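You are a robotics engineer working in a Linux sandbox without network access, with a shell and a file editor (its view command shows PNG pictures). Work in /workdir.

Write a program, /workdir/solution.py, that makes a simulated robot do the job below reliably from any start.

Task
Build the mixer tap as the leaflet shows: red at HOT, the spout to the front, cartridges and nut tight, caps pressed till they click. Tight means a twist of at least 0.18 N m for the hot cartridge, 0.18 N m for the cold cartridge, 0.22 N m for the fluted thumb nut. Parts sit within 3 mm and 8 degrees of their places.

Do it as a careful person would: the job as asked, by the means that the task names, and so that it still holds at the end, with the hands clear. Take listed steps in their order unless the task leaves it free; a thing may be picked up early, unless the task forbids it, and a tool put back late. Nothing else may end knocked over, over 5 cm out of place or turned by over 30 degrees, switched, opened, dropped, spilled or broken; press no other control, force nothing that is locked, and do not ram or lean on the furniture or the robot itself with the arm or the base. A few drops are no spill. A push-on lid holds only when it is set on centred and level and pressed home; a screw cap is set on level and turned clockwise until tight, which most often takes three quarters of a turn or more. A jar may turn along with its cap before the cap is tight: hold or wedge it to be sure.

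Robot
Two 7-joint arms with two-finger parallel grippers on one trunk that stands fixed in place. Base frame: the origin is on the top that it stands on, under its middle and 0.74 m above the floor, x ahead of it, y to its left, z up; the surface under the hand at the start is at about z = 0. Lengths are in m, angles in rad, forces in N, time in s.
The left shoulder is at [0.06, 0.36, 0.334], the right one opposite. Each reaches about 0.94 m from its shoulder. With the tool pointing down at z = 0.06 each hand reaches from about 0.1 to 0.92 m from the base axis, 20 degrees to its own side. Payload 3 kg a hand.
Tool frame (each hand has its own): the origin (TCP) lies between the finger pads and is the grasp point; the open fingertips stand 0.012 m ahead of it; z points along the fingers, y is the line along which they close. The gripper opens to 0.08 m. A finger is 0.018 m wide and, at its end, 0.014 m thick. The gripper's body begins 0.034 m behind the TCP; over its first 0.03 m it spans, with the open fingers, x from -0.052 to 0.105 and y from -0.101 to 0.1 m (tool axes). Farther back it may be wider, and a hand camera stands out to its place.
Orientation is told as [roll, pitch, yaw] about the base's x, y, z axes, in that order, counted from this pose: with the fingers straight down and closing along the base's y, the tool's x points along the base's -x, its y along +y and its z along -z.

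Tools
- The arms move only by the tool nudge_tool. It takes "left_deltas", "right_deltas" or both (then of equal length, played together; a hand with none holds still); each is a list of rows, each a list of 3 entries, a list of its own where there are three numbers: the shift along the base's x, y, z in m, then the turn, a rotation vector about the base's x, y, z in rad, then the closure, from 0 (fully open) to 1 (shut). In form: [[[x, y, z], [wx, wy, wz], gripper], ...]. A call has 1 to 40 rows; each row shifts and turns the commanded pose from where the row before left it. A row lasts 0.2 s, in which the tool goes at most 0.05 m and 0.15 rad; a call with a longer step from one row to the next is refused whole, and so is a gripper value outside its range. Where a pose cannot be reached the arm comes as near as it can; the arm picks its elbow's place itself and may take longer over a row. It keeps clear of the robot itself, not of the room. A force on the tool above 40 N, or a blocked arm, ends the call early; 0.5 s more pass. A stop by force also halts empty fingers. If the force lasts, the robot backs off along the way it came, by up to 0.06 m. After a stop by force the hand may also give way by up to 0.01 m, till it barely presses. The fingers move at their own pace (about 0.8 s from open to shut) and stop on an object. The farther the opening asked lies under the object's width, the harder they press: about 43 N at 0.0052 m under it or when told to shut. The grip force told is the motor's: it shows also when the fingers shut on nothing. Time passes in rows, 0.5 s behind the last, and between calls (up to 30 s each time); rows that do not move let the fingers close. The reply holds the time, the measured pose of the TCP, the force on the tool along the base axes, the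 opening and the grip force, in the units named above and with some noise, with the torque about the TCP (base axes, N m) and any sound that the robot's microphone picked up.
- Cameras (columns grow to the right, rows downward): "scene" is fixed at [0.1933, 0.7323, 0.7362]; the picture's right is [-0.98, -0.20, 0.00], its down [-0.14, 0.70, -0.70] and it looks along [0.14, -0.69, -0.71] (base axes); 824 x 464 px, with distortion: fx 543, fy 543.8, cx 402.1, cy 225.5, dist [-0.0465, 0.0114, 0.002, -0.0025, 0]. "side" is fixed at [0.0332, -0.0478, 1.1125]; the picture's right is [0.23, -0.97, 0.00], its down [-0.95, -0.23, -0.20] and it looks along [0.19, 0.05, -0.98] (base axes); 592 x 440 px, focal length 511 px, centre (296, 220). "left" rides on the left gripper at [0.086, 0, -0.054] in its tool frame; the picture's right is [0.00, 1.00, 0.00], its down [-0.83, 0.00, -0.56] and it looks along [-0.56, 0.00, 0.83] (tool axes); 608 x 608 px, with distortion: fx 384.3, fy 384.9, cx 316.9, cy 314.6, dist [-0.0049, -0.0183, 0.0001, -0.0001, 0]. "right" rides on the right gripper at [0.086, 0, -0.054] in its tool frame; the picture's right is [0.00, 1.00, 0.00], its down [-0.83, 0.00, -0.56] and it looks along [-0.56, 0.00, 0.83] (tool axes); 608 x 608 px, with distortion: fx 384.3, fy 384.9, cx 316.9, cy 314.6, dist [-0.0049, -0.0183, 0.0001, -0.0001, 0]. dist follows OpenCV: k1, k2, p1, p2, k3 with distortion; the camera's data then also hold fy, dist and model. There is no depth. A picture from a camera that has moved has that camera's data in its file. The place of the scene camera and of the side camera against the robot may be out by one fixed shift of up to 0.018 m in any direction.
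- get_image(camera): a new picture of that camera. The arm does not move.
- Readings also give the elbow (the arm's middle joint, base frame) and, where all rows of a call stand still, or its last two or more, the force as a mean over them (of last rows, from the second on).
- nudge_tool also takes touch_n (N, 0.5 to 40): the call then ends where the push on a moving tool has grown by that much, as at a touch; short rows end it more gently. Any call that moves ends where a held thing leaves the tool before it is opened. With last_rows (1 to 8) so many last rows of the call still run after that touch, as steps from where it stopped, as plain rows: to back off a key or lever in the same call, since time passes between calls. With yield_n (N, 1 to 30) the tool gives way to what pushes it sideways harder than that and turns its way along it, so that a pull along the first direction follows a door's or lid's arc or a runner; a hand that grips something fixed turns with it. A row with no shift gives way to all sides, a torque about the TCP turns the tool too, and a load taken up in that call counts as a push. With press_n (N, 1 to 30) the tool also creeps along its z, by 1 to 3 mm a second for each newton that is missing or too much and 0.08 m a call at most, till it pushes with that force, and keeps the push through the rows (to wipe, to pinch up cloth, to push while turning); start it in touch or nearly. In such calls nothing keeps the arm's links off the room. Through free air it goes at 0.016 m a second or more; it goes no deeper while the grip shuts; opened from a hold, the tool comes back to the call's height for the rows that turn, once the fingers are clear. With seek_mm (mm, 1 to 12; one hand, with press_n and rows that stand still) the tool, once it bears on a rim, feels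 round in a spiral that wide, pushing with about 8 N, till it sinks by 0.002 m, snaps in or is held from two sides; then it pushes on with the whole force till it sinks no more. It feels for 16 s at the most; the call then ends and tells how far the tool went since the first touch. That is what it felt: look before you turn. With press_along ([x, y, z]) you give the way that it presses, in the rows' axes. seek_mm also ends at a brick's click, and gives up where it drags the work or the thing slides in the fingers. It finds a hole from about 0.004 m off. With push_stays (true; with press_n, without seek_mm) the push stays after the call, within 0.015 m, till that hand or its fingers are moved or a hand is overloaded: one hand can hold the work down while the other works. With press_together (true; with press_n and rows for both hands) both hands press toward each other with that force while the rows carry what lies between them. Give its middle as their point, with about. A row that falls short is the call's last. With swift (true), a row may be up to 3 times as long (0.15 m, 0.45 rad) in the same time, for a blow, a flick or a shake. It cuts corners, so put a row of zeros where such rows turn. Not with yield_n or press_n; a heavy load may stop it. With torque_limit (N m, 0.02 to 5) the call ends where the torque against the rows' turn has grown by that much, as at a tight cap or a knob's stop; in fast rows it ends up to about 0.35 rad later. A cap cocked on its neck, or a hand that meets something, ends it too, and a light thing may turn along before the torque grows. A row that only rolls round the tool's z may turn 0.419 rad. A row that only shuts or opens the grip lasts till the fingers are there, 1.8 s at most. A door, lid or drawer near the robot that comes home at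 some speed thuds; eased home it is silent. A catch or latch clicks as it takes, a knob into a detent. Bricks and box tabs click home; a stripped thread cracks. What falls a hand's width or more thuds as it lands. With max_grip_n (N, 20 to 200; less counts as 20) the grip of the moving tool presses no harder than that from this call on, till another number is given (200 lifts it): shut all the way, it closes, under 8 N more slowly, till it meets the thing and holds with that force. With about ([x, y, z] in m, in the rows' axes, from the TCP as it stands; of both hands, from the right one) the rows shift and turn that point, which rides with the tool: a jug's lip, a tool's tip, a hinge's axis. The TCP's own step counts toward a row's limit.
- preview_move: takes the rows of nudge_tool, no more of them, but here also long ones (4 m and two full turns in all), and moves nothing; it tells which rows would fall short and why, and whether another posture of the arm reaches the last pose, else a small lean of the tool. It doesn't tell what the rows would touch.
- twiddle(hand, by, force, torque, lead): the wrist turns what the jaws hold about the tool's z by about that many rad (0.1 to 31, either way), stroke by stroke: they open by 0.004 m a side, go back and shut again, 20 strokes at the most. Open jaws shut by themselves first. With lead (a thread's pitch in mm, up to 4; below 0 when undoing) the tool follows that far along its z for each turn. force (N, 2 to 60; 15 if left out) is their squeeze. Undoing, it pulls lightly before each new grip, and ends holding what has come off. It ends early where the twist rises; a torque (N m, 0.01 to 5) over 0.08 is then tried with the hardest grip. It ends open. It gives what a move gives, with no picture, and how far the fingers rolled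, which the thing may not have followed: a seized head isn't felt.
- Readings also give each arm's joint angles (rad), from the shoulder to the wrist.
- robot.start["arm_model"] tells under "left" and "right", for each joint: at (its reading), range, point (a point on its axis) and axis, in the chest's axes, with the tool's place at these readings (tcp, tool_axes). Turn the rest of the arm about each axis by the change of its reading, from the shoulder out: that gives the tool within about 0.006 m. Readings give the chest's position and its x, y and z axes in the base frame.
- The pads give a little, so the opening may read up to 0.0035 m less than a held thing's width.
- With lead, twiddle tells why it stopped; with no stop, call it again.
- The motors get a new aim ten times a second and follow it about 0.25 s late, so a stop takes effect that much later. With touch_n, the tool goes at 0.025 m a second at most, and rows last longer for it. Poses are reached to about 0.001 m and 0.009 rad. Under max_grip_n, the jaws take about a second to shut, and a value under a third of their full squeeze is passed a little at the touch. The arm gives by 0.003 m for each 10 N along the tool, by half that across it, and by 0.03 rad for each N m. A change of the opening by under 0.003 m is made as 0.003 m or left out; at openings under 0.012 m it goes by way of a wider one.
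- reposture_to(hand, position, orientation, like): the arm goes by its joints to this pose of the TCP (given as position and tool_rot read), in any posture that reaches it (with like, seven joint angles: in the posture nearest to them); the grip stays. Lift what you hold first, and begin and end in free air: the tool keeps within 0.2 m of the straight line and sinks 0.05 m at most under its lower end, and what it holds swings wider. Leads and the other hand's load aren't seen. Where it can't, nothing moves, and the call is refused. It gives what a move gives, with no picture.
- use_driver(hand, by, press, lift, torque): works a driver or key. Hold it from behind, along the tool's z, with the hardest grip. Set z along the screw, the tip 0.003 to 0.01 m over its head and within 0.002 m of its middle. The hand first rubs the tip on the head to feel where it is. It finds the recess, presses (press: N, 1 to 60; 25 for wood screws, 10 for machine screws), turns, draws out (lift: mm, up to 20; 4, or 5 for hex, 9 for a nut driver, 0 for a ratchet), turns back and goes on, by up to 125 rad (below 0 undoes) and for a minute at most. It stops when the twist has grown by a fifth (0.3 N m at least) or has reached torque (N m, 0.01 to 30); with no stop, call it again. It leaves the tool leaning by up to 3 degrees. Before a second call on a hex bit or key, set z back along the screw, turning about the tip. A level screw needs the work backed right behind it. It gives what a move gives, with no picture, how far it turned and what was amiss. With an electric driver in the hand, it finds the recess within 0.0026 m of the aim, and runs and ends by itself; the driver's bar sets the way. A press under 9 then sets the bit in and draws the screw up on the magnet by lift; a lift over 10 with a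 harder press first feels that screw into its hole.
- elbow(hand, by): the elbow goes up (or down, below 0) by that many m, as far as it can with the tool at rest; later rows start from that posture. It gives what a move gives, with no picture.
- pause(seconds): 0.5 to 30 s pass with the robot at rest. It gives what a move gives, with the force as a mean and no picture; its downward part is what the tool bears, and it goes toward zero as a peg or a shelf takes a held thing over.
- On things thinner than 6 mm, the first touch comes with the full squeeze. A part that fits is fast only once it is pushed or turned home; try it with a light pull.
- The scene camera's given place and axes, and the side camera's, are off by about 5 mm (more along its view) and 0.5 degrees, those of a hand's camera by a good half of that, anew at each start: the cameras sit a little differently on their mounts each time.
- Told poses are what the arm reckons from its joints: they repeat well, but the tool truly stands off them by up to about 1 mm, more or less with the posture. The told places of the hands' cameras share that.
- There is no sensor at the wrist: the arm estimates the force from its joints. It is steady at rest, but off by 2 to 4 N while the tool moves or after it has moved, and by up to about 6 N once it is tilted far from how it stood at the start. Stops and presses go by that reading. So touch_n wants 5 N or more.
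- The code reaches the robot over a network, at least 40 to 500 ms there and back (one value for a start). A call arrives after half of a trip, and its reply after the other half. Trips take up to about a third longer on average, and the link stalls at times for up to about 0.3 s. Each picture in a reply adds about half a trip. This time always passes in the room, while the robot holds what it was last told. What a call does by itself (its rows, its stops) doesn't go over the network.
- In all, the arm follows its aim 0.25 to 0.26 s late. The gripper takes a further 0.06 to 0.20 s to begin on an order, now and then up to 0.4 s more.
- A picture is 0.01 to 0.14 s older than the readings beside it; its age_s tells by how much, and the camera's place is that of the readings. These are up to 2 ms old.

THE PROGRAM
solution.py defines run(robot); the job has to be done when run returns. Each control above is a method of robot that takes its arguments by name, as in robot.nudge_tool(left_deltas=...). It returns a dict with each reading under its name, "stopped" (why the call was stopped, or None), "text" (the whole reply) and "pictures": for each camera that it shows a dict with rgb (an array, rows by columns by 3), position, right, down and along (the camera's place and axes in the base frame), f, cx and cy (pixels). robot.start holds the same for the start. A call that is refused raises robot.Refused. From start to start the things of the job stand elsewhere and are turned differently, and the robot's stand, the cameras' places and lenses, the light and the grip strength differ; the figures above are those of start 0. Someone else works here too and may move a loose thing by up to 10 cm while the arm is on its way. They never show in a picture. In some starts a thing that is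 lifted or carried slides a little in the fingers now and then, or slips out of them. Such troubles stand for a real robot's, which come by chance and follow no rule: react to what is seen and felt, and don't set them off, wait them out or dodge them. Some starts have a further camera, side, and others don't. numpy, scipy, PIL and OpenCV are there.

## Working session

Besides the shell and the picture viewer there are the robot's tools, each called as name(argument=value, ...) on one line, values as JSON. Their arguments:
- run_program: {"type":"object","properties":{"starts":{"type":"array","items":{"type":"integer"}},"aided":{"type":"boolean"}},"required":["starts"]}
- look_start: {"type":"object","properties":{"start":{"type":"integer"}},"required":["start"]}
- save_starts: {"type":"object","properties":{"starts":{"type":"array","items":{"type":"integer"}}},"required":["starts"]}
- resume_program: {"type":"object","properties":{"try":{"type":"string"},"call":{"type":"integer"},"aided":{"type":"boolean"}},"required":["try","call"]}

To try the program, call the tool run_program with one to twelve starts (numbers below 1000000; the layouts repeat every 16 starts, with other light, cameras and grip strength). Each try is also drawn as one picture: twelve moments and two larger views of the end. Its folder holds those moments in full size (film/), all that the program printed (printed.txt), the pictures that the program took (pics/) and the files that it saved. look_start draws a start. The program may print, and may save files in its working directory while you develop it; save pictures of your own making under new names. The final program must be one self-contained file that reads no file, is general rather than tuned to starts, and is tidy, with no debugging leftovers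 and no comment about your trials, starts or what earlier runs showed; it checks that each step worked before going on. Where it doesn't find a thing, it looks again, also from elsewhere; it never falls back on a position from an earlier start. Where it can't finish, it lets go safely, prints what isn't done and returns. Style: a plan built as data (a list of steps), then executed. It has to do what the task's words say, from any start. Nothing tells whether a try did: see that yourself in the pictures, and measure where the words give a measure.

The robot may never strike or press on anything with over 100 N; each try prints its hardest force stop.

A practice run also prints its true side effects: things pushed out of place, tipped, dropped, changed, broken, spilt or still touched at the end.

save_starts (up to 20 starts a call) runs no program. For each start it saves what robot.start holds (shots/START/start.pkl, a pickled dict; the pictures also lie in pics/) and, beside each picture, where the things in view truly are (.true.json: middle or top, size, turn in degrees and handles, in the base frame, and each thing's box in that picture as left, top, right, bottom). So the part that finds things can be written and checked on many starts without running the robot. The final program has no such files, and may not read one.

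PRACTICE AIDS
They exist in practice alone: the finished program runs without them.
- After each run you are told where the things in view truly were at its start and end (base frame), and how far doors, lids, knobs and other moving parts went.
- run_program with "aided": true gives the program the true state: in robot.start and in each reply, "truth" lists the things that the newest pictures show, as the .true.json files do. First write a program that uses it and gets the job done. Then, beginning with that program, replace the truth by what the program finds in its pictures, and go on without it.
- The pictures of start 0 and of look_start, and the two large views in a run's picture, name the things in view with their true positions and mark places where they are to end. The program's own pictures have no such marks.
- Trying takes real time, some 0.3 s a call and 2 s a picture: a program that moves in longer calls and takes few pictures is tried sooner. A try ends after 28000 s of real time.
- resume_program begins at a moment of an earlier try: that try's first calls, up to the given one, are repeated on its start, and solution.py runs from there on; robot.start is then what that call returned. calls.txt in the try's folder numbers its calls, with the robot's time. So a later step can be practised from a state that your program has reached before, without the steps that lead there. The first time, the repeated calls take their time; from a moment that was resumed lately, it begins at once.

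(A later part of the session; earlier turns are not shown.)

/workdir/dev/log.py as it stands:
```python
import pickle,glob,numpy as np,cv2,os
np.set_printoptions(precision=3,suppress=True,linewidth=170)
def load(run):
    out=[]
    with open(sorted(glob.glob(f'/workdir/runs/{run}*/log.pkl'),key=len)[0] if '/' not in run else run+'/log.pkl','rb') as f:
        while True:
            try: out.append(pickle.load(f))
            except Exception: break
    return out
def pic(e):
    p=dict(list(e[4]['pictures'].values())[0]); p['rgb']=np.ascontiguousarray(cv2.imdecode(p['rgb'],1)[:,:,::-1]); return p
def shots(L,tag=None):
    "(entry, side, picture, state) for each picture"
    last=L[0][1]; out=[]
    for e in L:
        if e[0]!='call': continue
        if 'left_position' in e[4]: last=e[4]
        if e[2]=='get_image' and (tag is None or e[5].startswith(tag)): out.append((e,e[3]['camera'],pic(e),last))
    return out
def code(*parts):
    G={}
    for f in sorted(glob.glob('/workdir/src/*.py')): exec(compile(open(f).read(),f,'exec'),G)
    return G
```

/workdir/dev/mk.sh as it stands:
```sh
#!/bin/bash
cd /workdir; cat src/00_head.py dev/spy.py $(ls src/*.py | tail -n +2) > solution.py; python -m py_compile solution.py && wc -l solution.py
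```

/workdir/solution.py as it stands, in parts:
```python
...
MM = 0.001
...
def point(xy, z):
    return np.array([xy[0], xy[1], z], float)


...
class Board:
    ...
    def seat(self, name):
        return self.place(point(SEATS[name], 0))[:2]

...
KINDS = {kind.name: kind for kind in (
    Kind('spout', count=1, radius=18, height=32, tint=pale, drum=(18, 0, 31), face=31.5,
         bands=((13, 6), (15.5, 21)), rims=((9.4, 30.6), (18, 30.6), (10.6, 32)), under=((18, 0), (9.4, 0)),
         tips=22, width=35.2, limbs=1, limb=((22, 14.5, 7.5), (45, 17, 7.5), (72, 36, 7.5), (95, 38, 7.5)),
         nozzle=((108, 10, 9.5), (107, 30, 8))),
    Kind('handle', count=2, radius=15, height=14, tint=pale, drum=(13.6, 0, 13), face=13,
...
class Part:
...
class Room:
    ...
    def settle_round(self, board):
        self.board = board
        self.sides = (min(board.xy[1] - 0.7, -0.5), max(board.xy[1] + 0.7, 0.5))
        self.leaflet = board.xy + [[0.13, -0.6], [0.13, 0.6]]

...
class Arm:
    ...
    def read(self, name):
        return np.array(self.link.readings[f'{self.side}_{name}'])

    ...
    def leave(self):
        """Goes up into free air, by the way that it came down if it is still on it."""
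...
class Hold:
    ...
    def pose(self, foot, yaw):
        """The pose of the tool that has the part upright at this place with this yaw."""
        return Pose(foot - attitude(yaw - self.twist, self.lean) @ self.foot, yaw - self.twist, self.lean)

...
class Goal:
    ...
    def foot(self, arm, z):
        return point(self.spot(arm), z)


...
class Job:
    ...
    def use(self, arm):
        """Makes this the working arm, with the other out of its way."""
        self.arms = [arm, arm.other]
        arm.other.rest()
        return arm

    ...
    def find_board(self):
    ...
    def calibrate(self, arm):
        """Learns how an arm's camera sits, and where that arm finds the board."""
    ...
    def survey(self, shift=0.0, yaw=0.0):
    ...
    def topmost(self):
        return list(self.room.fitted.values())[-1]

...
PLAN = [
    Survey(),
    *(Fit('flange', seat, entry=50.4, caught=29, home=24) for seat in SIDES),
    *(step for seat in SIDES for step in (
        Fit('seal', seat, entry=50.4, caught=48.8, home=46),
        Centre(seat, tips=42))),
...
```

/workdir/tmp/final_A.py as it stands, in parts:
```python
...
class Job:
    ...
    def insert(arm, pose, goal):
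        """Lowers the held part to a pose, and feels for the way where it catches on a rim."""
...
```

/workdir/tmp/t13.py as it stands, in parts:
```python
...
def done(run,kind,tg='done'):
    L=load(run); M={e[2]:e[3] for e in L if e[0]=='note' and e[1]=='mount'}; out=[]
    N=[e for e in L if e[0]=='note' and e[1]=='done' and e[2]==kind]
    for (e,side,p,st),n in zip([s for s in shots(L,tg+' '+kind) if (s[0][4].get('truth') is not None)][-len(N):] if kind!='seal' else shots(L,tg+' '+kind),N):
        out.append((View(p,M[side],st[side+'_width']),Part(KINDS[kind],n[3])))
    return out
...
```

run_program(starts=[32,33,34,35,36,37,38,39,40,41,42,43])

```text
start 32: the program ran to its end; ended at 1273 s after 567 calls; force stops 1, the hardest at 40 N; side effects: none; picture: runs/042_start32/film.png
truly, at the start (base frame, m): wide flange middle [0.416, 0.374, 0.005], turned -162.0 degrees; seal ring middle [0.239, 0.346, 0.027], turned -62.0 degrees; bell shroud middle [0.419, 0.202, 0.022], turned -146.0 degrees; spindle bush middle [0.091, 0.0, 0.006], turned 59.0 degrees; cross handle middle [0.122, 0.138, 0.007], turned 32.0 degrees; slip ring middle [0.289, 0.251, 0.027], turned -62.0 degrees; wide flange middle [0.325, -0.433, 0.005], turned 21.0 degrees; seal ring middle [0.17, -0.241, 0.027], turned -76.0 degrees; bell shroud middle [0.27, -0.125, 0.022], turned -177.0 degrees; spindle bush middle [0.291, -0.217, 0.006], turned -59.0 degrees; cross handle middle [0.456, 0.099, 0.007], turned -169.0 degrees; slip ring middle [0.196, -0.346, 0.027], turned -76.0 degrees; swivel spout middle [0.258, 0.068, 0.023], turned -168.0 degrees; hot cartridge middle [0.264, 0.298, 0.034], turned -62.0 degrees; index cap middle [0.46, 0.308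, 0.006], turned -88.0 degrees; cold cartridge middle [0.183, -0.293, 0.034], turned -76.0 degrees
truly, at the end (base frame, m): wide flange middle [0.37, 0.048, 0.029], turned 59.0 degrees; seal ring middle [0.37, 0.048, 0.049], turned -99.0 degrees; bell shroud middle [0.37, 0.049, 0.056], turned -126.0 degrees; spindle bush middle [0.37, -0.108, 0.083], turned -1.0 degrees; cross handle middle [0.369, 0.047, 0.084], turned 0.0 degrees; slip ring middle [0.369, -0.03, 0.043], turned -162.0 degrees; wide flange middle [0.37, -0.108, 0.029], turned 82.0 degrees; seal ring middle [0.37, -0.108, 0.049], turned -121.0 degrees; bell shroud middle [0.37, -0.108, 0.056], turned -158.0 degrees; spindle bush middle [0.37, 0.048, 0.083], turned 1.0 degrees; cross handle middle [0.37, -0.108, 0.084], turned -180.0 degrees; slip ring middle [0.37, -0.031, 0.079], turned -66.0 degrees; swivel spout middle [0.32, -0.031, 0.068], turned -90.0 degrees; hot cartridge middle [0.37, 0.048, 0.069], turned 4.0 degrees; index cap middle [0.37, 0.048, 0.098], turned -68.0 degrees; cold cartridge middle [0.37, -0.108, 0.069], turned -137.0 degrees
While trying to set the spout on the middle seat: the spout is not where it was.
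The tap is built.

start 33: the program ran to its end; ended at 1277 s after 548 calls; force stops 1, the hardest at 40 N; side effects: none; picture: runs/042_start33/film.png
truly, at the start (base frame, m): wide flange middle [0.416, 0.026, 0.005], turned -61.0 degrees; seal ring middle [0.185, 0.449, 0.027], turned -78.0 degrees; bell shroud middle [0.293, 0.319, 0.022], turned 133.0 degrees; spindle bush middle [0.386, 0.534, 0.006], turned -176.0 degrees; cross handle middle [0.475, 0.321, 0.007], turned -102.0 degrees; slip ring middle [0.206, 0.343, 0.027], turned -78.0 degrees; wide flange middle [0.207, 0.019, 0.005], turned 70.0 degrees; seal ring middle [0.124, -0.1, 0.027], turned -109.0 degrees; bell shroud middle [0.442, -0.232, 0.022], turned -176.0 degrees; spindle bush middle [0.495, -0.135, 0.006], turned 115.0 degrees; cross handle middle [0.294, -0.14, 0.007], turned -155.0 degrees; slip ring middle [0.089, -0.203, 0.027], turned -109.0 degrees; swivel spout middle [0.148, 0.17, 0.023], turned -173.0 degrees; hot cartridge middle [0.196, 0.396, 0.034], turned -78.0 degrees; index cap middle [0.283, 0.41, 0.006], turned -97.0 degrees; cold cartridge middle [0.106, -0.152, 0.034], turned -109.0 degrees
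truly, at the end (base frame, m): wide flange middle [0.319, 0.148, 0.029], turned -21.0 degrees; seal ring middle [0.32, -0.008, 0.049], turned 160.0 degrees; bell shroud middle [0.319, 0.148, 0.056], turned 170.0 degrees; spindle bush middle [0.32, -0.008, 0.083], turned 145.0 degrees; cross handle middle [0.32, 0.147, 0.084], turned 180.0 degrees; slip ring middle [0.32, 0.07, 0.043], turned -77.0 degrees; wide flange middle [0.319, -0.008, 0.029], turned 7.0 degrees; bell shroud middle [0.319, -0.008, 0.056], turned -177.0 degrees; spindle bush middle [0.319, 0.148, 0.083], turned 155.0 degrees; cross handle middle [0.32, -0.009, 0.084], turned 180.0 degrees; slip ring middle [0.321, 0.07, 0.079], turned 176.0 degrees; swivel spout middle [0.27, 0.067, 0.068], turned -88.0 degrees; hot cartridge middle [0.32, 0.148, 0.069], turned -116.0 degrees; index cap middle [0.32, 0.148, 0.099], turned -155.0 degrees; index cap middle [0.32, -0.008, 0.099], turned -92.0 degrees; fluted thumb nut middle [0.32, 0.07, 0.092], turned 64.0 degrees
While trying to set the flange on the cold seat: the flange is not where it was.
While trying to set the spout on the middle seat: the spout did not go onto its place.
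The tap is built.

start 34: the program ran to its end; ended at 1732 s after 687 calls; force stops 0; side effects: none; picture: runs/042_start34/film.png
truly, at the start (base frame, m): wide flange middle [0.484, 0.1, 0.005], turned 91.0 degrees; seal ring middle [0.148, 0.223, 0.027], turned -76.0 degrees; bell shroud middle [0.382, 0.192, 0.022], turned -78.0 degrees; spindle bush middle [0.433, 0.367, 0.006], turned -112.0 degrees; cross handle middle [0.321, 0.318, 0.007], turned 42.0 degrees; slip ring middle [0.174, 0.118, 0.027], turned -76.0 degrees; wide flange middle [0.039, -0.156, 0.005], turned -95.0 degrees; seal ring middle [0.359, -0.318, 0.027], turned -100.0 degrees; bell shroud middle [0.514, 0.021, 0.022], turned 45.0 degrees; spindle bush middle [0.26, -0.383, 0.006], turned -67.0 degrees; cross handle middle [0.421, -0.235, 0.007], turned -103.0 degrees; slip ring middle [0.341, -0.424, 0.027], turned -100.0 degrees; swivel spout middle [0.266, -0.036, 0.023], turned 8.0 degrees; hot cartridge middle [0.161, 0.171, 0.034], turned -76.0 degrees; index cap middle [0.309, 0.175, 0.006], turned -96.0 degrees; cold cartridge middle [0.35, -0.371, 0.034], turned -100.0 degrees
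truly, at the end (base frame, m): wide flange middle [0.369, 0.048, 0.029], turned 12.0 degrees; seal ring middle [0.37, -0.108, 0.049], turned -80.0 degrees; bell shroud middle [0.37, 0.048, 0.056], turned -97.0 degrees; spindle bush middle [0.37, 0.048, 0.083], turned -151.0 degrees; cross handle middle [0.37, 0.047, 0.084], turned 179.0 degrees; slip ring middle [0.369, -0.03, 0.043], turned -43.0 degrees; wide flange middle [0.37, -0.107, 0.029], turned -155.0 degrees; seal ring middle [0.37, 0.048, 0.049], turned -82.0 degrees; bell shroud middle [0.369, -0.107, 0.056], turned 25.0 degrees; spindle bush middle [0.37, -0.108, 0.083], turned -47.0 degrees; cross handle middle [0.37, -0.109, 0.084], turned -90.0 degrees; slip ring middle [0.371, -0.03, 0.079], turned -46.0 degrees; swivel spout middle [0.32, -0.03, 0.068], turned -91.0 degrees; hot cartridge middle [0.37, 0.048, 0.069], turned -55.0 degrees; index cap middle [0.37, 0.048, 0.098], turned -96.0 degrees; cold cartridge middle [0.37, -0.108, 0.069], turned -79.0 degrees
While trying to set the seal on the hot seat: the right arm cannot reach down there.
While trying to set the seal on the hot seat: the right arm cannot reach down there.
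While trying to set the seal on the hot seat: the right arm cannot reach down there.
While trying to set the seal on the hot seat: the right arm cannot reach down there.
While trying to set the seal on the hot seat: the right arm cannot reach down there.
While trying to set the seal on the hot seat: the left arm cannot reach down there.
While trying to set the seal on the hot seat: the left arm cannot reach down there.
While trying to set the seal on the cold seat: the right arm cannot reach down there.
While trying to set the seal on the cold seat: the right arm cannot reach down there.
While trying to set the seal on the cold seat: the right arm cannot reach down there.
While trying to set the seal on the cold seat: the right arm cannot reach down there.
While trying to set the seal on the cold seat: the right arm cannot reach down there.
While trying to set the seal on the cold seat: the left arm cannot reach down there.
While trying to set the seal on the cold seat: the left arm cannot reach down there.
While trying to set the handle on the hot seat: the handle slipped out of the right hand.
While trying to set the spout on the middle seat: the spout is not where it was.
The tap is built.

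start 35: the program ran to its end; ended at 1473 s after 538 calls; force stops 0; side effects: none; picture: runs/042_start35/film.png
truly, at the start (base frame, m): wide flange middle [0.185, 0.187, 0.005], turned 76.0 degrees; seal ring middle [0.313, 0.402, 0.027], turned -110.0 degrees; bell shroud middle [0.388, 0.514, 0.022], turned -179.0 degrees; spindle bush middle [0.476, 0.382, 0.006], turned -124.0 degrees; cross handle middle [0.071, 0.174, 0.007], turned -68.0 degrees; slip ring middle [0.276, 0.301, 0.027], turned -110.0 degrees; wide flange middle [0.496, -0.331, 0.005], turned -117.0 degrees; seal ring middle [0.144, -0.079, 0.027], turned -106.0 degrees; bell shroud middle [0.487, -0.15, 0.022], turned -134.0 degrees; spindle bush middle [0.17, 0.012, 0.006], turned 124.0 degrees; cross handle middle [0.241, -0.387, 0.007], turned 109.0 degrees; slip ring middle [0.114, -0.183, 0.027], turned -106.0 degrees; swivel spout middle [0.273, 0.155, 0.023], turned -10.0 degrees; hot cartridge middle [0.294, 0.352, 0.034], turned -110.0 degrees; index cap middle [0.537, 0.289, 0.006], turned -66.0 degrees; cold cartridge middle [0.129, -0.131, 0.034], turned -106.0 degrees
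truly, at the end (base frame, m): wide flange middle [0.37, 0.148, 0.029], turned 136.0 degrees; seal ring middle [0.37, 0.148, 0.049], turned 179.0 degrees; bell shroud middle [0.369, -0.008, 0.056], turned 124.0 degrees; spindle bush middle [0.37, -0.008, 0.083], turned -161.0 degrees; cross handle middle [0.371, 0.148, 0.084], turned -90.0 degrees; slip ring middle [0.37, 0.07, 0.043], turned -61.0 degrees; wide flange middle [0.369, -0.008, 0.029], turned -77.0 degrees; seal ring middle [0.37, -0.008, 0.049], turned -83.0 degrees; bell shroud middle [0.369, 0.148, 0.056], turned -115.0 degrees; spindle bush middle [0.37, 0.148, 0.083], turned 162.0 degrees; cross handle middle [0.37, -0.007, 0.084], turned -180.0 degrees; slip ring middle [0.37, 0.07, 0.079], turned -148.0 degrees; swivel spout middle [0.32, 0.069, 0.068], turned -90.0 degrees; hot cartridge middle [0.37, 0.148, 0.069], turned 2.0 degrees; index cap middle [0.37, 0.148, 0.098], turned -31.0 degrees; cold cartridge middle [0.37, -0.008, 0.069], turned -117.0 degrees
The tap is built.

start 36: the program ran to its end; ended at 1321 s after 515 calls; force stops 0; side effects: none; picture: runs/042_start36/film.png
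truly, at the start (base frame, m): wide flange middle [0.468, 0.189, 0.005], turned -57.0 degrees; seal ring middle [0.296, 0.247, 0.027], turned -111.0 degrees; bell shroud middle [0.546, 0.327, 0.022], turned -167.0 degrees; spindle bush middle [0.377, 0.143, 0.006], turned 14.0 degrees; cross handle middle [0.106, 0.161, 0.007], turned 90.0 degrees; slip ring middle [0.258, 0.146, 0.027], turned -111.0 degrees; wide flange middle [0.527, -0.059, 0.005], turned 75.0 degrees; seal ring middle [0.284, -0.31, 0.027], turned -107.0 degrees; bell shroud middle [0.127, -0.237, 0.022], turned 49.0 degrees; spindle bush middle [0.411, -0.342, 0.006], turned 165.0 degrees; cross handle middle [0.427, -0.235, 0.007], turned 5.0 degrees; slip ring middle [0.252, -0.413, 0.027], turned -107.0 degrees; swivel spout middle [0.205, -0.076, 0.023], turned -102.0 degrees; hot cartridge middle [0.277, 0.196, 0.034], turned -111.0 degrees; index cap middle [0.377, 0.302, 0.006], turned -60.0 degrees; cold cartridge middle [0.268, -0.361, 0.034], turned -107.0 degrees
truly, at the end (base frame, m): wide flange middle [0.369, 0.048, 0.029], turned -118.0 degrees; seal ring middle [0.37, 0.048, 0.049], turned -160.0 degrees; bell shroud middle [0.37, 0.049, 0.056], turned 133.0 degrees; spindle bush middle [0.37, 0.048, 0.084], turned -26.0 degrees; cross handle middle [0.369, 0.048, 0.084], turned 90.0 degrees; slip ring middle [0.37, -0.03, 0.043], turned 179.0 degrees; wide flange middle [0.369, -0.109, 0.029], turned 75.0 degrees; seal ring middle [0.37, -0.108, 0.049], turned 180.0 degrees; bell shroud middle [0.37, -0.109, 0.056], turned -10.0 degrees; spindle bush middle [0.37, -0.108, 0.084], turned -175.0 degrees; cross handle middle [0.37, -0.109, 0.084], turned 0.0 degrees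; slip ring middle [0.371, -0.031, 0.079], turned -45.0 degrees; swivel spout middle [0.32, -0.031, 0.068], turned -90.0 degrees; hot cartridge middle [0.37, 0.048, 0.069], turned -137.0 degrees; index cap middle [0.37, 0.048, 0.098], turned -140.0 degrees; cold cartridge middle [0.37, -0.108, 0.069], turned -116.0 degrees
The tap is built.

start 37: the program ran to its end; ended at 1443 s after 584 calls; force stops 1, the hardest at 40 N; side effects: none; picture: runs/042_start37/film.png
truly, at the start (base frame, m): wide flange middle [0.171, 0.204, 0.005], turned 156.0 degrees; seal ring middle [0.177, 0.513, 0.027], turned -80.0 degrees; bell shroud middle [0.61, 0.438, 0.022], turned -27.0 degrees; spindle bush middle [0.184, 0.317, 0.006], turned 105.0 degrees; cross handle middle [0.186, 0.625, 0.007], turned 39.0 degrees; slip ring middle [0.197, 0.407, 0.027], turned -80.0 degrees; wide flange middle [0.517, 0.111, 0.005], turned 136.0 degrees; seal ring middle [0.241, -0.081, 0.027], turned -93.0 degrees; bell shroud middle [0.368, -0.206, 0.022], turned 93.0 degrees; spindle bush middle [0.351, -0.11, 0.006], turned -149.0 degrees; cross handle middle [0.11, -0.024, 0.007], turned -108.0 degrees; slip ring middle [0.235, -0.189, 0.027], turned -93.0 degrees; swivel spout middle [0.261, 0.273, 0.023], turned -161.0 degrees; hot cartridge middle [0.187, 0.46, 0.034], turned -80.0 degrees; index cap middle [0.464, 0.431, 0.006], turned 58.0 degrees; cold cartridge middle [0.238, -0.135, 0.034], turned -93.0 degrees
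truly, at the end (base frame, m): wide flange middle [0.369, 0.092, 0.029], turned -164.0 degrees; seal ring middle [0.37, 0.248, 0.049], turned -101.0 degrees; bell shroud middle [0.37, 0.248, 0.056], turned -49.0 degrees; spindle bush middle [0.37, 0.092, 0.083], turned 63.0 degrees; cross handle middle [0.369, 0.092, 0.084], turned -90.0 degrees; slip ring middle [0.37, 0.169, 0.043], turned 157.0 degrees; wide flange middle [0.37, 0.248, 0.029], turned 156.0 degrees; bell shroud middle [0.37, 0.091, 0.056], turned 93.0 degrees; cross handle middle [0.37, 0.248, 0.084], turned -90.0 degrees; slip ring middle [0.371, 0.169, 0.079], turned -47.0 degrees; swivel spout middle [0.32, 0.17, 0.068], turned -90.0 degrees; hot cartridge middle [0.37, 0.248, 0.069], turned -121.0 degrees; index cap middle [0.37, 0.248, 0.098], turned 19.0 degrees; index cap middle [0.37, 0.092, 0.099], turned -85.0 degrees; fluted thumb nut middle [0.37, 0.17, 0.092], turned 22.0 degrees
While trying to set the bell on the hot seat: the bell is not where it was.
While trying to set the slip ring on the middle seat: the left hand cannot bring the slip ring to its place.
The tap is built.

start 38: the program ran to its end; ended at 1400 s after 542 calls; force stops 0; side effects: none; picture: runs/042_start38/film.png
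truly, at the start (base frame, m): wide flange middle [0.089, -0.06, 0.005], turned 22.0 degrees; seal ring middle [0.262, 0.041, 0.027], turned -58.0 degrees; bell shroud middle [0.35, 0.212, 0.022], turned 37.0 degrees; spindle bush middle [0.396, 0.033, 0.006], turned 159.0 degrees; cross handle middle [0.154, 0.128, 0.007], turned -114.0 degrees; slip ring middle [0.319, -0.051, 0.027], turned -58.0 degrees; wide flange middle [0.509, -0.31, 0.005], turned 3.0 degrees; seal ring middle [0.145, -0.471, 0.027], turned -60.0 degrees; bell shroud middle [0.538, -0.496, 0.022], turned -91.0 degrees; spindle bush middle [0.295, -0.251, 0.006], turned 46.0 degrees; cross handle middle [0.494, -0.103, 0.007], turned -5.0 degrees; slip ring middle [0.199, -0.565, 0.027], turned -60.0 degrees; swivel spout middle [0.212, -0.244, 0.023], turned -23.0 degrees; hot cartridge middle [0.29, -0.005, 0.034], turned -58.0 degrees; index cap middle [0.275, 0.11, 0.006], turned 27.0 degrees; cold cartridge middle [0.172, -0.518, 0.034], turned -60.0 degrees
truly, at the end (base frame, m): wide flange middle [0.37, -0.308, 0.029], turned 21.0 degrees; bell shroud middle [0.371, -0.151, 0.056], turned 15.0 degrees; cross handle middle [0.37, -0.308, 0.084], turned -2.0 degrees; slip ring middle [0.37, -0.231, 0.043], turned -23.0 degrees; wide flange middle [0.369, -0.152, 0.029], turned 4.0 degrees; bell shroud middle [0.369, -0.307, 0.056], turned -51.0 degrees; cross handle middle [0.37, -0.151, 0.084], turned 0.0 degrees; slip ring middle [0.371, -0.23, 0.079], turned 13.0 degrees; swivel spout middle [0.32, -0.231, 0.068], turned -90.0 degrees; index cap middle [0.37, -0.152, 0.098], turned 27.0 degrees; cold cartridge middle [0.37, -0.308, 0.069], turned -177.0 degrees; index cap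 middle [0.37, -0.308, 0.098], turned 136.0 degrees; fluted thumb nut middle [0.37, -0.23, 0.092], turned 34.0 degrees
While trying to set the flange on the hot seat: the flange is not where it was.
The tap is built.

start 39: the program ran to its end; ended at 1343 s after 525 calls; force stops 1, the hardest at 40 N; side effects: none; picture: runs/042_start39/film.png
truly, at the start (base frame, m): wide flange middle [0.604, 0.269, 0.005], turned -113.0 degrees; seal ring middle [0.332, 0.317, 0.027], turned -101.0 degrees; bell shroud middle [0.474, 0.06, 0.022], turned 34.0 degrees; spindle bush middle [0.281, 0.388, 0.006], turned 38.0 degrees; cross handle middle [0.472, 0.183, 0.007], turned 170.0 degrees; slip ring middle [0.31, 0.211, 0.027], turned -101.0 degrees; wide flange middle [0.152, -0.026, 0.005], turned 122.0 degrees; seal ring middle [0.334, -0.294, 0.027], turned -83.0 degrees; bell shroud middle [0.459, -0.181, 0.022], turned 135.0 degrees; spindle bush middle [0.213, -0.186, 0.006], turned 87.0 degrees; cross handle middle [0.44, -0.296, 0.007], turned -113.0 degrees; slip ring middle [0.347, -0.401, 0.027], turned -83.0 degrees; swivel spout middle [0.281, -0.001, 0.023], turned -4.0 degrees; hot cartridge middle [0.321, 0.264, 0.034], turned -101.0 degrees; index cap middle [0.41, 0.291, 0.006], turned -101.0 degrees; cold cartridge middle [0.341, -0.348, 0.034], turned -83.0 degrees
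truly, at the end (base frame, m): wide flange middle [0.369, -0.108, 0.029], turned -173.0 degrees; seal ring middle [0.37, 0.048, 0.049], turned -80.0 degrees; bell shroud middle [0.369, 0.049, 0.056], turned -9.0 degrees; spindle bush middle [0.37, -0.108, 0.083], turned -30.0 degrees; cross handle middle [0.37, 0.048, 0.084], turned 180.0 degrees; slip ring middle [0.37, -0.03, 0.043], turned -142.0 degrees; wide flange middle [0.369, 0.048, 0.029], turned 102.0 degrees; seal ring middle [0.37, -0.108, 0.049], turned -40.0 degrees; bell shroud middle [0.369, -0.108, 0.056], turned 135.0 degrees; spindle bush middle [0.37, 0.048, 0.083], turned 124.0 degrees; cross handle middle [0.37, -0.109, 0.084], turned 180.0 degrees; slip ring middle [0.371, -0.03, 0.079], turned -24.0 degrees; swivel spout middle [0.32, -0.031, 0.068], turned -90.0 degrees; hot cartridge middle [0.37, 0.048, 0.069], turned -118.0 degrees; index cap middle [0.37, 0.048, 0.097], turned -147.0 degrees; cold cartridge middle [0.37, -0.108, 0.069], turned -59.0 degrees
The tap is built.

start 40: the program ran to its end; ended at 1239 s after 544 calls; force stops 0; side effects: none; picture: runs/042_start40/film.png
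truly, at the start (base frame, m): wide flange middle [0.49, 0.124, 0.005], turned -44.0 degrees; seal ring middle [0.191, 0.401, 0.027], turned -67.0 degrees; bell shroud middle [0.62, 0.4, 0.022], turned -36.0 degrees; spindle bush middle [0.375, 0.293, 0.006], turned -75.0 degrees; cross handle middle [0.217, 0.554, 0.007], turned -147.0 degrees; slip ring middle [0.233, 0.302, 0.027], turned -67.0 degrees; wide flange middle [0.482, 0.298, 0.005], turned 15.0 degrees; seal ring middle [0.167, -0.007, 0.027], turned -100.0 degrees; bell shroud middle [0.227, -0.288, 0.022], turned -129.0 degrees; spindle bush middle [0.382, -0.079, 0.006], turned 17.0 degrees; cross handle middle [0.495, -0.152, 0.007], turned -100.0 degrees; slip ring middle [0.148, -0.114, 0.027], turned -100.0 degrees; swivel spout middle [0.244, 0.172, 0.023], turned -7.0 degrees; hot cartridge middle [0.212, 0.352, 0.034], turned -67.0 degrees; index cap middle [0.477, 0.398, 0.006], turned 52.0 degrees; cold cartridge middle [0.158, -0.06, 0.034], turned -100.0 degrees
truly, at the end (base frame, m): wide flange middle [0.369, 0.198, 0.029], turned -44.0 degrees; seal ring middle [0.37, 0.198, 0.049], turned -100.0 degrees; bell shroud middle [0.369, 0.198, 0.056], turned -74.0 degrees; spindle bush middle [0.37, 0.198, 0.083], turned -94.0 degrees; cross handle middle [0.37, 0.041, 0.084], turned 90.0 degrees; slip ring middle [0.369, 0.12, 0.043], turned -41.0 degrees; wide flange middle [0.37, 0.042, 0.029], turned 14.0 degrees; seal ring middle [0.37, 0.042, 0.049], turned -81.0 degrees; bell shroud middle [0.37, 0.041, 0.056], turned -150.0 degrees; cross handle middle [0.37, 0.199, 0.084], turned -90.0 degrees; slip ring middle [0.37, 0.12, 0.079], turned -126.0 degrees; swivel spout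 middle [0.32, 0.119, 0.068], turned -89.0 degrees; hot cartridge middle [0.37, 0.198, 0.069], turned -56.0 degrees; index cap middle [0.37, 0.198, 0.099], turned 31.0 degrees; cold cartridge middle [0.37, 0.042, 0.069], turned -154.0 degrees; index cap middle [0.37, 0.042, 0.099], turned -69.0 degrees
The tap is built.

start 41: the program ran to its end; ended at 1249 s after 529 calls; force stops 0; side effects: none; picture: runs/042_start41/film.png
truly, at the start (base frame, m): wide flange middle [0.38, 0.299, 0.005], turned 111.0 degrees; seal ring middle [0.252, 0.405, 0.027], turned -70.0 degrees; bell shroud middle [0.493, 0.202, 0.022], turned 119.0 degrees; spindle bush middle [0.478, 0.461, 0.006], turned -91.0 degrees; cross handle middle [0.053, 0.215, 0.007], turned -93.0 degrees; slip ring middle [0.289, 0.304, 0.027], turned -70.0 degrees; wide flange middle [0.158, 0.122, 0.005], turned -34.0 degrees; seal ring middle [0.277, -0.206, 0.027], turned -123.0 degrees; bell shroud middle [0.515, -0.243, 0.022], turned 115.0 degrees; spindle bush middle [0.469, -0.18, 0.006], turned 151.0 degrees; cross handle middle [0.489, -0.032, 0.007], turned -111.0 degrees; slip ring middle [0.218, -0.297, 0.027], turned -123.0 degrees; swivel spout middle [0.257, 0.152, 0.023], turned -7.0 degrees; hot cartridge middle [0.271, 0.355, 0.034], turned -70.0 degrees; index cap middle [0.445, 0.304, 0.006], turned -52.0 degrees; cold cartridge middle [0.248, -0.251, 0.034], turned -123.0 degrees
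truly, at the end (base frame, m): wide flange middle [0.369, -0.008, 0.029], turned 92.0 degrees; seal ring middle [0.369, 0.148, 0.049], turned -140.0 degrees; bell shroud middle [0.369, 0.149, 0.056], turned 99.0 degrees; spindle bush middle [0.37, 0.148, 0.083], turned -151.0 degrees; cross handle middle [0.37, -0.008, 0.084], turned -89.0 degrees; slip ring middle [0.37, 0.07, 0.043], turned -121.0 degrees; wide flange middle [0.369, 0.148, 0.029], turned -14.0 degrees; seal ring middle [0.37, -0.008, 0.049], turned -99.0 degrees; bell shroud middle [0.37, -0.008, 0.056], turned 136.0 degrees; spindle bush middle [0.37, -0.008, 0.083], turned 130.0 degrees; cross handle middle [0.37, 0.148, 0.084], turned -91.0 degrees; slip ring middle [0.371, 0.07, 0.079], turned -146.0 degrees; swivel spout middle [0.32, 0.07, 0.068], turned -91.0 degrees; hot cartridge middle [0.37, 0.148, 0.069], turned -60.0 degrees; index cap middle [0.37, 0.148, 0.098], turned -72.0 degrees; cold cartridge middle [0.37, -0.008, 0.069], turned -97.0 degrees
While trying to set the flange on the hot seat: the flange is not where it was.
The tap is built.

start 42: the program ran to its end; ended at 1420 s after 695 calls; force stops 1, the hardest at 40 N; side effects: none; picture: runs/042_start42/film.png
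truly, at the start (base frame, m): wide flange middle [0.229, 0.339, 0.005], turned 174.0 degrees; seal ring middle [0.317, 0.31, 0.027], turned -74.0 degrees; bell shroud middle [0.23, 0.2, 0.022], turned 17.0 degrees; spindle bush middle [0.219, -0.057, 0.006], turned 94.0 degrees; cross handle middle [0.152, 0.062, 0.007], turned -163.0 degrees; slip ring middle [0.347, 0.206, 0.027], turned -74.0 degrees; wide flange middle [0.226, -0.486, 0.005], turned -173.0 degrees; seal ring middle [0.244, -0.258, 0.027], turned -97.0 degrees; bell shroud middle [0.168, -0.169, 0.022], turned -162.0 degrees; spindle bush middle [0.455, -0.385, 0.006], turned 38.0 degrees; cross handle middle [0.45, -0.198, 0.007], turned 111.0 degrees; slip ring middle [0.232, -0.365, 0.027], turned -97.0 degrees; swivel spout middle [0.24, 0.067, 0.023], turned -1.0 degrees; hot cartridge middle [0.332, 0.258, 0.034], turned -74.0 degrees; index cap middle [0.409, 0.228, 0.006], turned -35.0 degrees; cold cartridge middle [0.238, -0.311, 0.034], turned -97.0 degrees
truly, at the end (base frame, m): wide flange middle [0.37, 0.047, 0.029], turned -125.0 degrees; seal ring middle [0.37, 0.048, 0.049], turned -140.0 degrees; bell shroud middle [0.23, 0.2, 0.022], turned 17.0 degrees; spindle bush middle [0.219, -0.057, 0.006], turned 94.0 degrees; cross handle middle [0.152, 0.062, 0.007], turned -163.0 degrees; slip ring middle [0.347, 0.206, 0.027], turned -74.0 degrees; wide flange middle [0.37, -0.109, 0.029], turned -153.0 degrees; seal ring middle [0.442, -0.162, 0.015], turned -46.0 degrees; bell shroud middle [0.168, -0.169, 0.022], turned -162.0 degrees; spindle bush middle [0.455, -0.385, 0.006], turned 38.0 degrees; cross handle middle [0.45, -0.198, 0.007], turned 111.0 degrees; slip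 ring middle [0.232, -0.365, 0.027], turned -97.0 degrees; swivel spout middle [0.24, 0.067, 0.023], turned -1.0 degrees; hot cartridge middle [0.332, 0.258, 0.034], turned -74.0 degrees; index cap middle [0.409, 0.228, 0.006], turned -35.0 degrees; cold cartridge middle [0.363, -0.448, 0.012], turned -98.0 degrees
While trying to set the seal on the cold seat: the seal slipped out of the left hand.
While trying to set the seal on the cold seat: the jaws did not close on the seal as they should.
While trying to set the seal on the cold seat: no hand can get at the seal.
While trying to set the seal on the cold seat: no hand can get at the seal.
While trying to set the seal on the cold seat: the seal is not where it was.
While trying to set the seal on the cold seat: no hand can get at the seal.
While trying to set the seal on the cold seat: the right arm was stopped on its way.
While trying to set the seal on the cold seat: the seal is not where it was.
Not done: set the seal on the cold seat; centre the seal on the cold seat; set the hot cartridge on the hot seat; tighten the part on the hot seat; set the cold cartridge on the cold seat; tighten the part on the cold seat; set the bell on the hot seat; set the bell on the cold seat; set the bush on the hot seat; set the bush on the cold seat; set the handle on the hot seat; press the part on the hot seat home; set the handle on the cold seat; press the part on the cold seat home; set the red cap on the hot seat; press the part on the hot seat home; set the blue cap on the cold seat; press the part on the cold seat home; set the slip ring on the middle seat; set the spout on the middle seat; set the slip ring on the middle seat; turn the spout to the front; set the nut on the middle seat; tighten the part on the middle seat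; turn the spout to the front.

start 43: the program ran to its end; ended at 1370 s after 541 calls; force stops 0; side effects: none; picture: runs/042_start43/film.png
truly, at the start (base frame, m): wide flange middle [0.451, 0.05, 0.005], turned -172.0 degrees; seal ring middle [0.345, 0.17, 0.027], turned -97.0 degrees; bell shroud middle [0.532, 0.045, 0.022], turned -122.0 degrees; spindle bush middle [0.267, 0.075, 0.006], turned -112.0 degrees; cross handle middle [0.141, 0.162, 0.007], turned -108.0 degrees; slip ring middle [0.332, 0.063, 0.027], turned -97.0 degrees; wide flange middle [0.488, -0.039, 0.005], turned -177.0 degrees; seal ring middle [0.181, -0.249, 0.027], turned -82.0 degrees; bell shroud middle [0.204, -0.167, 0.022], turned 125.0 degrees; spindle bush middle [0.189, -0.436, 0.006], turned 29.0 degrees; cross handle middle [0.5, -0.341, 0.007], turned -113.0 degrees; slip ring middle [0.195, -0.356, 0.027], turned -82.0 degrees; swivel spout middle [0.226, -0.054, 0.023], turned 46.0 degrees; hot cartridge middle [0.338, 0.116, 0.034], turned -97.0 degrees; index cap middle [0.5, 0.159, 0.006], turned -93.0 degrees; cold cartridge middle [0.188, -0.303, 0.034], turned -82.0 degrees
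truly, at the end (base frame, m): wide flange middle [0.37, -0.208, 0.029], turned 148.0 degrees; seal ring middle [0.37, -0.052, 0.049], turned -120.0 degrees; bell shroud middle [0.37, -0.052, 0.056], turned -161.0 degrees; spindle bush middle [0.37, -0.052, 0.083], turned -131.0 degrees; cross handle middle [0.37, -0.053, 0.084], turned -90.0 degrees; slip ring middle [0.369, -0.13, 0.043], turned -123.0 degrees; wide flange middle [0.37, -0.052, 0.029], turned -178.0 degrees; seal ring middle [0.369, -0.208, 0.049], turned -101.0 degrees; bell shroud middle [0.37, -0.208, 0.056], turned 144.0 degrees; spindle bush middle [0.37, -0.208, 0.083], turned 90.0 degrees; cross handle middle [0.37, -0.208, 0.084], turned -90.0 degrees; slip ring middle [0.371, -0.13, 0.079], turned -66.0 degrees; swivel spout middle [0.32, -0.132, 0.068], turned -88.0 degrees; hot cartridge middle [0.37, -0.052, 0.069], turned -115.0 degrees; index cap middle [0.37, -0.052, 0.098], turned -75.0 degrees; cold cartridge middle [0.37, -0.208, 0.069], turned -113.0 degrees
While trying to set the bell on the hot seat: the bell is not where it was.
The tap is built.
```

View /workdir/runs/042_start42/film.png

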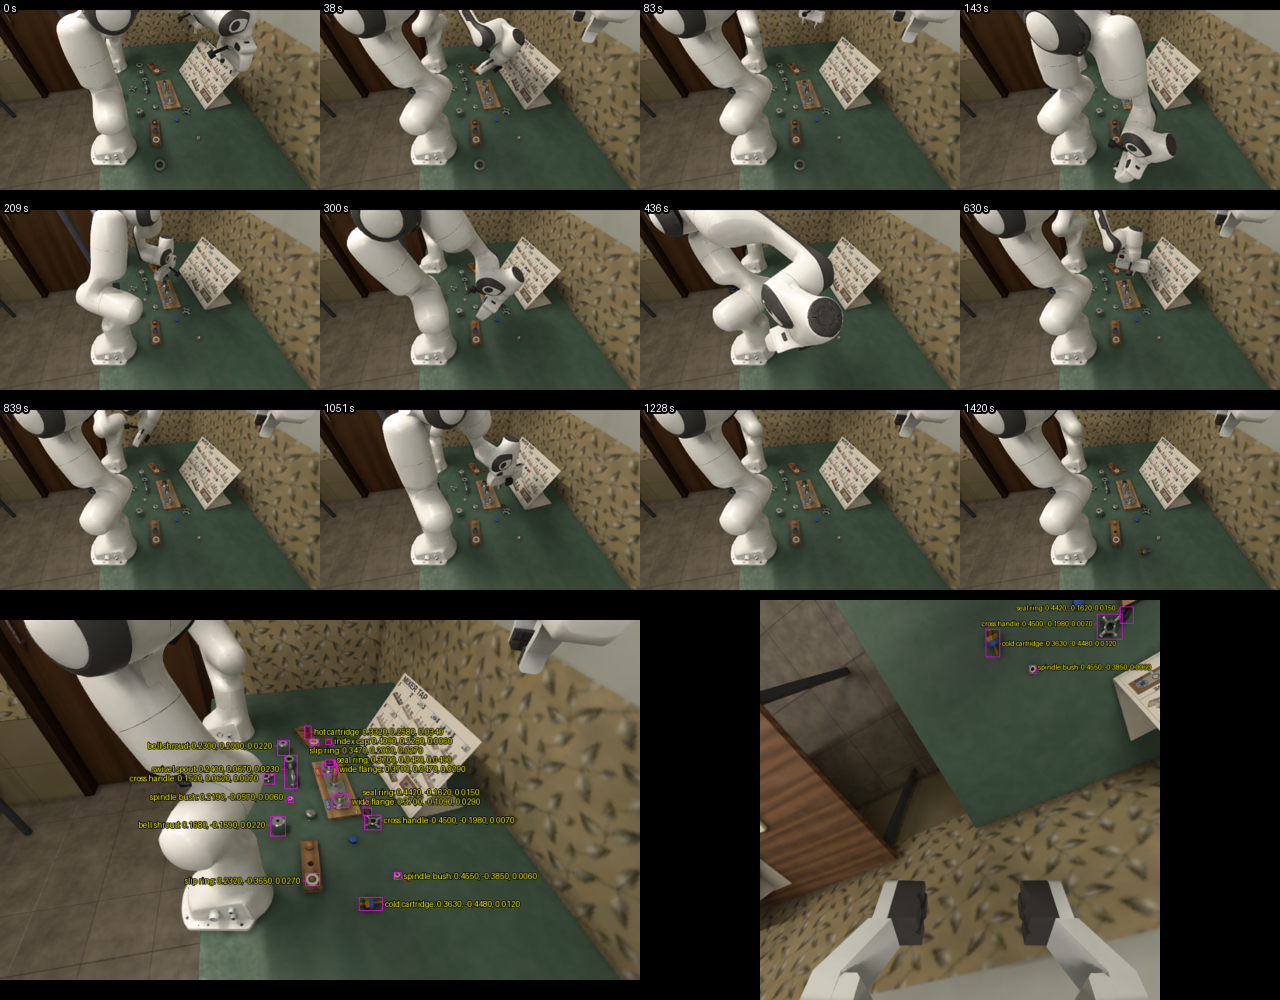

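```bash
cd /workdir; ls runs/042_start42/film runs/042_start42/pics | head -30; head -c 600 runs/042_start42/calls.txt
```

```text
runs/042_start42/film:
00_0s.png
01_38s.png
02_83s.png
03_143s.png
04_209s.png
05_300s.png
06_436s.png
07_630s.png
08_839s.png
09_1051s.png
10_1228s.png
11_1420s.png

runs/042_start42/pics:
000_left.json
000_left.png
000_right.json
000_right.png
000_scene.json
000_scene.png
000_side.json
000_side.png
003_right.json
003_right.png
007_right.json
007_right.png
009_right.json
009_right.png
012_right.json
1 2.1 s reposture_to
2 4.1 s reposture_to
3 4.2 s get_image
4 5.8 s reposture_to
5 7.3 s reposture_to
6 7.4 s get_image
7 10.3 s reposture_to
8 10.4 s get_image
9 12.9 s reposture_to
10 13.0 s get_image
11 14.9 s reposture_to
12 15.0 s get_image
13 17.3 s reposture_to
14 17.4 s get_image
15 19.7 s reposture_to
16 19.8 s get_image
17 24.7 s reposture_to
18 24.8 s get_image
19 27.4 s reposture_to
20 27.4 s get_image
21 29.8 s reposture_to
22 29.9 s get_image
23 32.0 s reposture_to
24 32.1 s get_image
25 34.7 s reposture_to
26 37.8 s reposture_to
27 37.8 s get_image
28 40.7 s reposture_to
29 40.8
```

```bash
cd /workdir && cat > dev/crop2.py <<'E'
import sys,glob,json,os,numpy as np,cv2
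run,a,b=sys.argv[1],int(sys.argv[2]),int(sys.argv[3]); P=np.array(eval(sys.argv[4]))*1e-3; half=float(sys.argv[5])*1e-3 if len(sys.argv)>5 else 0.05
far=float(sys.argv[6]) if len(sys.argv)>6 else 1
T=[]
for f in sorted(glob.glob(f'/workdir/runs/{run}/pics/*.json')):
    n=int(os.path.basename(f).split('_')[0])
    if not a<=n<=b: continue
    c=json.load(open(f)); d=P-np.array(c['position']); z=d@c['along']
    if z<0.02 or z>far: continue
    u,v=c['cx']+c['f']*(d@c['right'])/z,c['cy']+c['f']*(d@c['down'])/z
    if not(20<u<590 and 20<v<590): continue
    s=110/(c['f']*half/z); im=cv2.warpAffine(cv2.imread(f[:-4]+'png'),np.array([[s,0,110-s*u],[0,s,110-s*v]]),(220,220),flags=cv2.INTER_CUBIC)
    cv2.putText(im,os.path.basename(f)[:5]+f' {z:.2f}',(3,14),0,0.5,(0,255,255),1); T.append(im)
print(len(T)); T=T[:18]; T+=[T[0]*0]*(-len(T)%6)
cv2.imwrite('/workdir/tmp/a.png',np.vstack([np.hstack(T[i:i+6]) for i in range(0,len(T),6)]))
E
python dev/crop2.py 042_start42 120 700 442,-162,15 50 0.3
```

```text
72
```

View /workdir/tmp/a.png

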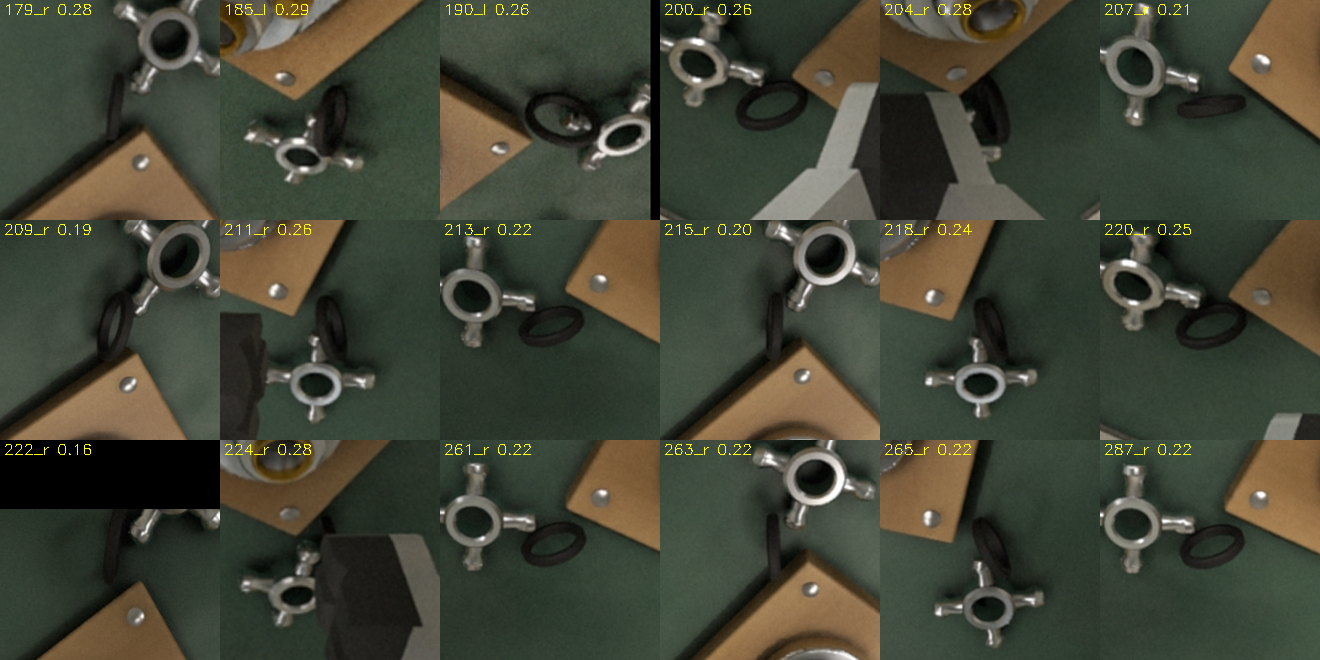

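```bash
cd /workdir && sed -n 166,180p runs/042_start42/calls.txt | tr '\n' ';'; cat > dev/resume.py <<'E'


def resume(done, fell=None, until=None):
    "Practice only: takes the first steps as done."
    steps = PLAN[1:done]
    class Again(Survey):
        def do(self, job):
            for arm in job.arms:
                arm.opening = float(arm.read('width'))
            for arm in sorted(job.arms, key=lambda a: a.pose.at[2]):
                arm.leave()
            job.room.settle_round(job.find_board())
            job.calibrate(job.use(job.arms[0]))
            for s in steps:
                if isinstance(s, Fit):
                    job.room.fitted[s.seat, s.home] = Part(KINDS[s.part], point(job.room.board.seat(s.seat), s.home * MM), job.room.board.yaw + s.yaw)
                if isinstance(s, (Tighten, Press)):
                    job.topmost().foot[2] = s.home * MM
            job.survey()
            if fell is not None:
                job.room.fell_near = np.array(fell) * MM
    PLAN[:] = [Again()] + PLAN[done:until]
E
bash dev/mk.sh; cat dev/resume.py >> solution.py; echo "resume(5,(380,-100,60),7)" >> solution.py; python dev/crop2.py 042_start42 560 700 300,-380,15 120 0.45
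```

```text
166 299.7 s get_image;167 302.9 s reposture_to;168 303.0 s get_image;169 306.3 s reposture_to;170 306.4 s get_image;171 312.0 s reposture_to;172 312.1 s get_image;173 320.4 s reposture_to;174 320.4 s get_image;175 323.7 s reposture_to;176 323.8 s get_image;177 329.0 s reposture_to;178 329.0 s get_image;179 333.2 s reposture_to;180 333.3 s get_image;2504 solution.py
29
```

```bash
cd /workdir && sed -n 140,166p runs/042_start42/calls.txt | tr '\n' ';'
```

```text
140 244.9 s nudge_tool;141 250.0 s reposture_to;142 250.1 s preview_move;143 251.5 s nudge_tool;144 252.5 s nudge_tool;145 253.5 s nudge_tool;146 256.5 s reposture_to;147 259.1 s reposture_to;148 259.1 s get_image;149 262.6 s reposture_to;150 262.7 s get_image;151 268.4 s reposture_to;152 268.5 s get_image;153 276.7 s reposture_to;154 279.4 s reposture_to;155 279.4 s get_image;156 282.6 s reposture_to;157 282.7 s get_image;158 288.3 s reposture_to;159 288.4 s get_image;160 293.0 s reposture_to;161 295.8 s reposture_to;162 295.8 s get_image;163 297.4 s reposture_to;164 297.5 s get_image;165 299.6 s reposture_to;166 299.7 s get_image;
```

resume_program(try="042_start42", call=145, aided=true)

```text
start 42: the program ran to its end; ended at 2929 s after 1235 calls; force stops 3, the hardest at 40 N; side effects: none; picture: runs/043_start42/film.png
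truly, at the start (base frame, m): wide flange middle [0.229, 0.339, 0.005], turned 174.0 degrees; seal ring middle [0.317, 0.31, 0.027], turned -74.0 degrees; bell shroud middle [0.23, 0.2, 0.022], turned 17.0 degrees; spindle bush middle [0.219, -0.057, 0.006], turned 94.0 degrees; cross handle middle [0.152, 0.062, 0.007], turned -163.0 degrees; slip ring middle [0.347, 0.206, 0.027], turned -74.0 degrees; wide flange middle [0.226, -0.486, 0.005], turned -173.0 degrees; seal ring middle [0.244, -0.258, 0.027], turned -97.0 degrees; bell shroud middle [0.168, -0.169, 0.022], turned -162.0 degrees; spindle bush middle [0.455, -0.385, 0.006], turned 38.0 degrees; cross handle middle [0.45, -0.198, 0.007], turned 111.0 degrees; slip ring middle [0.232, -0.365, 0.027], turned -97.0 degrees; swivel spout middle [0.24, 0.067, 0.023], turned -1.0 degrees; hot cartridge middle [0.332, 0.258, 0.034], turned -74.0 degrees; index cap middle [0.409, 0.228, 0.006], turned -35.0 degrees; cold cartridge middle [0.238, -0.311, 0.034], turned -97.0 degrees
truly, at the end (base frame, m): wide flange middle [0.37, 0.047, 0.029], turned -125.0 degrees; seal ring middle [0.37, 0.048, 0.049], turned -140.0 degrees; bell shroud middle [0.23, 0.2, 0.022], turned 17.0 degrees; spindle bush middle [0.219, -0.057, 0.006], turned 94.0 degrees; cross handle middle [0.152, 0.062, 0.007], turned -163.0 degrees; slip ring middle [0.347, 0.206, 0.027], turned -74.0 degrees; wide flange middle [0.37, -0.108, 0.029], turned -158.0 degrees; seal ring middle [0.442, -0.162, 0.015], turned -46.0 degrees; bell shroud middle [0.168, -0.169, 0.022], turned -162.0 degrees; spindle bush middle [0.455, -0.385, 0.006], turned 38.0 degrees; cross handle middle [0.45, -0.198, 0.007], turned 111.0 degrees; slip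 ring middle [0.232, -0.365, 0.027], turned -97.0 degrees; swivel spout middle [0.24, 0.067, 0.023], turned -1.0 degrees; hot cartridge middle [0.332, 0.258, 0.034], turned -74.0 degrees; index cap middle [0.409, 0.228, 0.006], turned -35.0 degrees; cold cartridge middle [0.238, -0.311, 0.034], turned -97.0 degrees
While trying to find the board and the parts: the labels on the board do not show clearly.
While trying to find the board and the parts: the labels on the board do not show clearly.
While trying to find the board and the parts: the labels on the board do not show clearly.
While trying to find the board and the parts: the labels on the board do not show clearly.
While trying to find the board and the parts: the labels on the board do not show clearly.
While trying to find the board and the parts: the labels on the board do not show clearly.
While trying to set the seal on the cold seat: the hand met something on its way down to the seal.
While trying to set the seal on the cold seat: the hand met something on its way down to the seal.
While trying to set the seal on the cold seat: the hand met something on its way down to the seal.
While trying to set the seal on the cold seat: the hand met something on its way down to the seal.
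While trying to set the seal on the cold seat: the hand met something on its way down to the seal.
While trying to set the seal on the cold seat: the hand met something on its way down to the seal.
While trying to set the seal on the cold seat: the hand met something on its way down to the seal.
While trying to set the seal on the cold seat: the hand met something on its way down to the seal.
Not done: set the seal on the cold seat; centre the seal on the cold seat.
real 2305 cpu 521
```

```bash
cd /workdir && cat > tmp/q15.py <<'E'
import sys,glob,os; sys.path.insert(0,'dev')
from log import *
from collections import Counter
H=Counter(); N=0
for d in sorted(glob.glob('runs/04[01]*')):
    L=load(os.path.basename(d))
    H.update(e[2] for e in L if e[0]=='note' and e[1]=='high'); N+=sum(e[0]=='note' and e[1]=='in' for e in L)
print(H,N)
E
python tmp/q15.py; ls runs | tail -2
```

```text
Counter({'blue cap': 4, 'bush': 4, 'cold cartridge': 3, 'handle': 2, 'seal': 2, 'flange': 1, 'bell': 1, 'slip ring': 1, 'hot cartridge': 1}) 378
042_start43
043_start42
```

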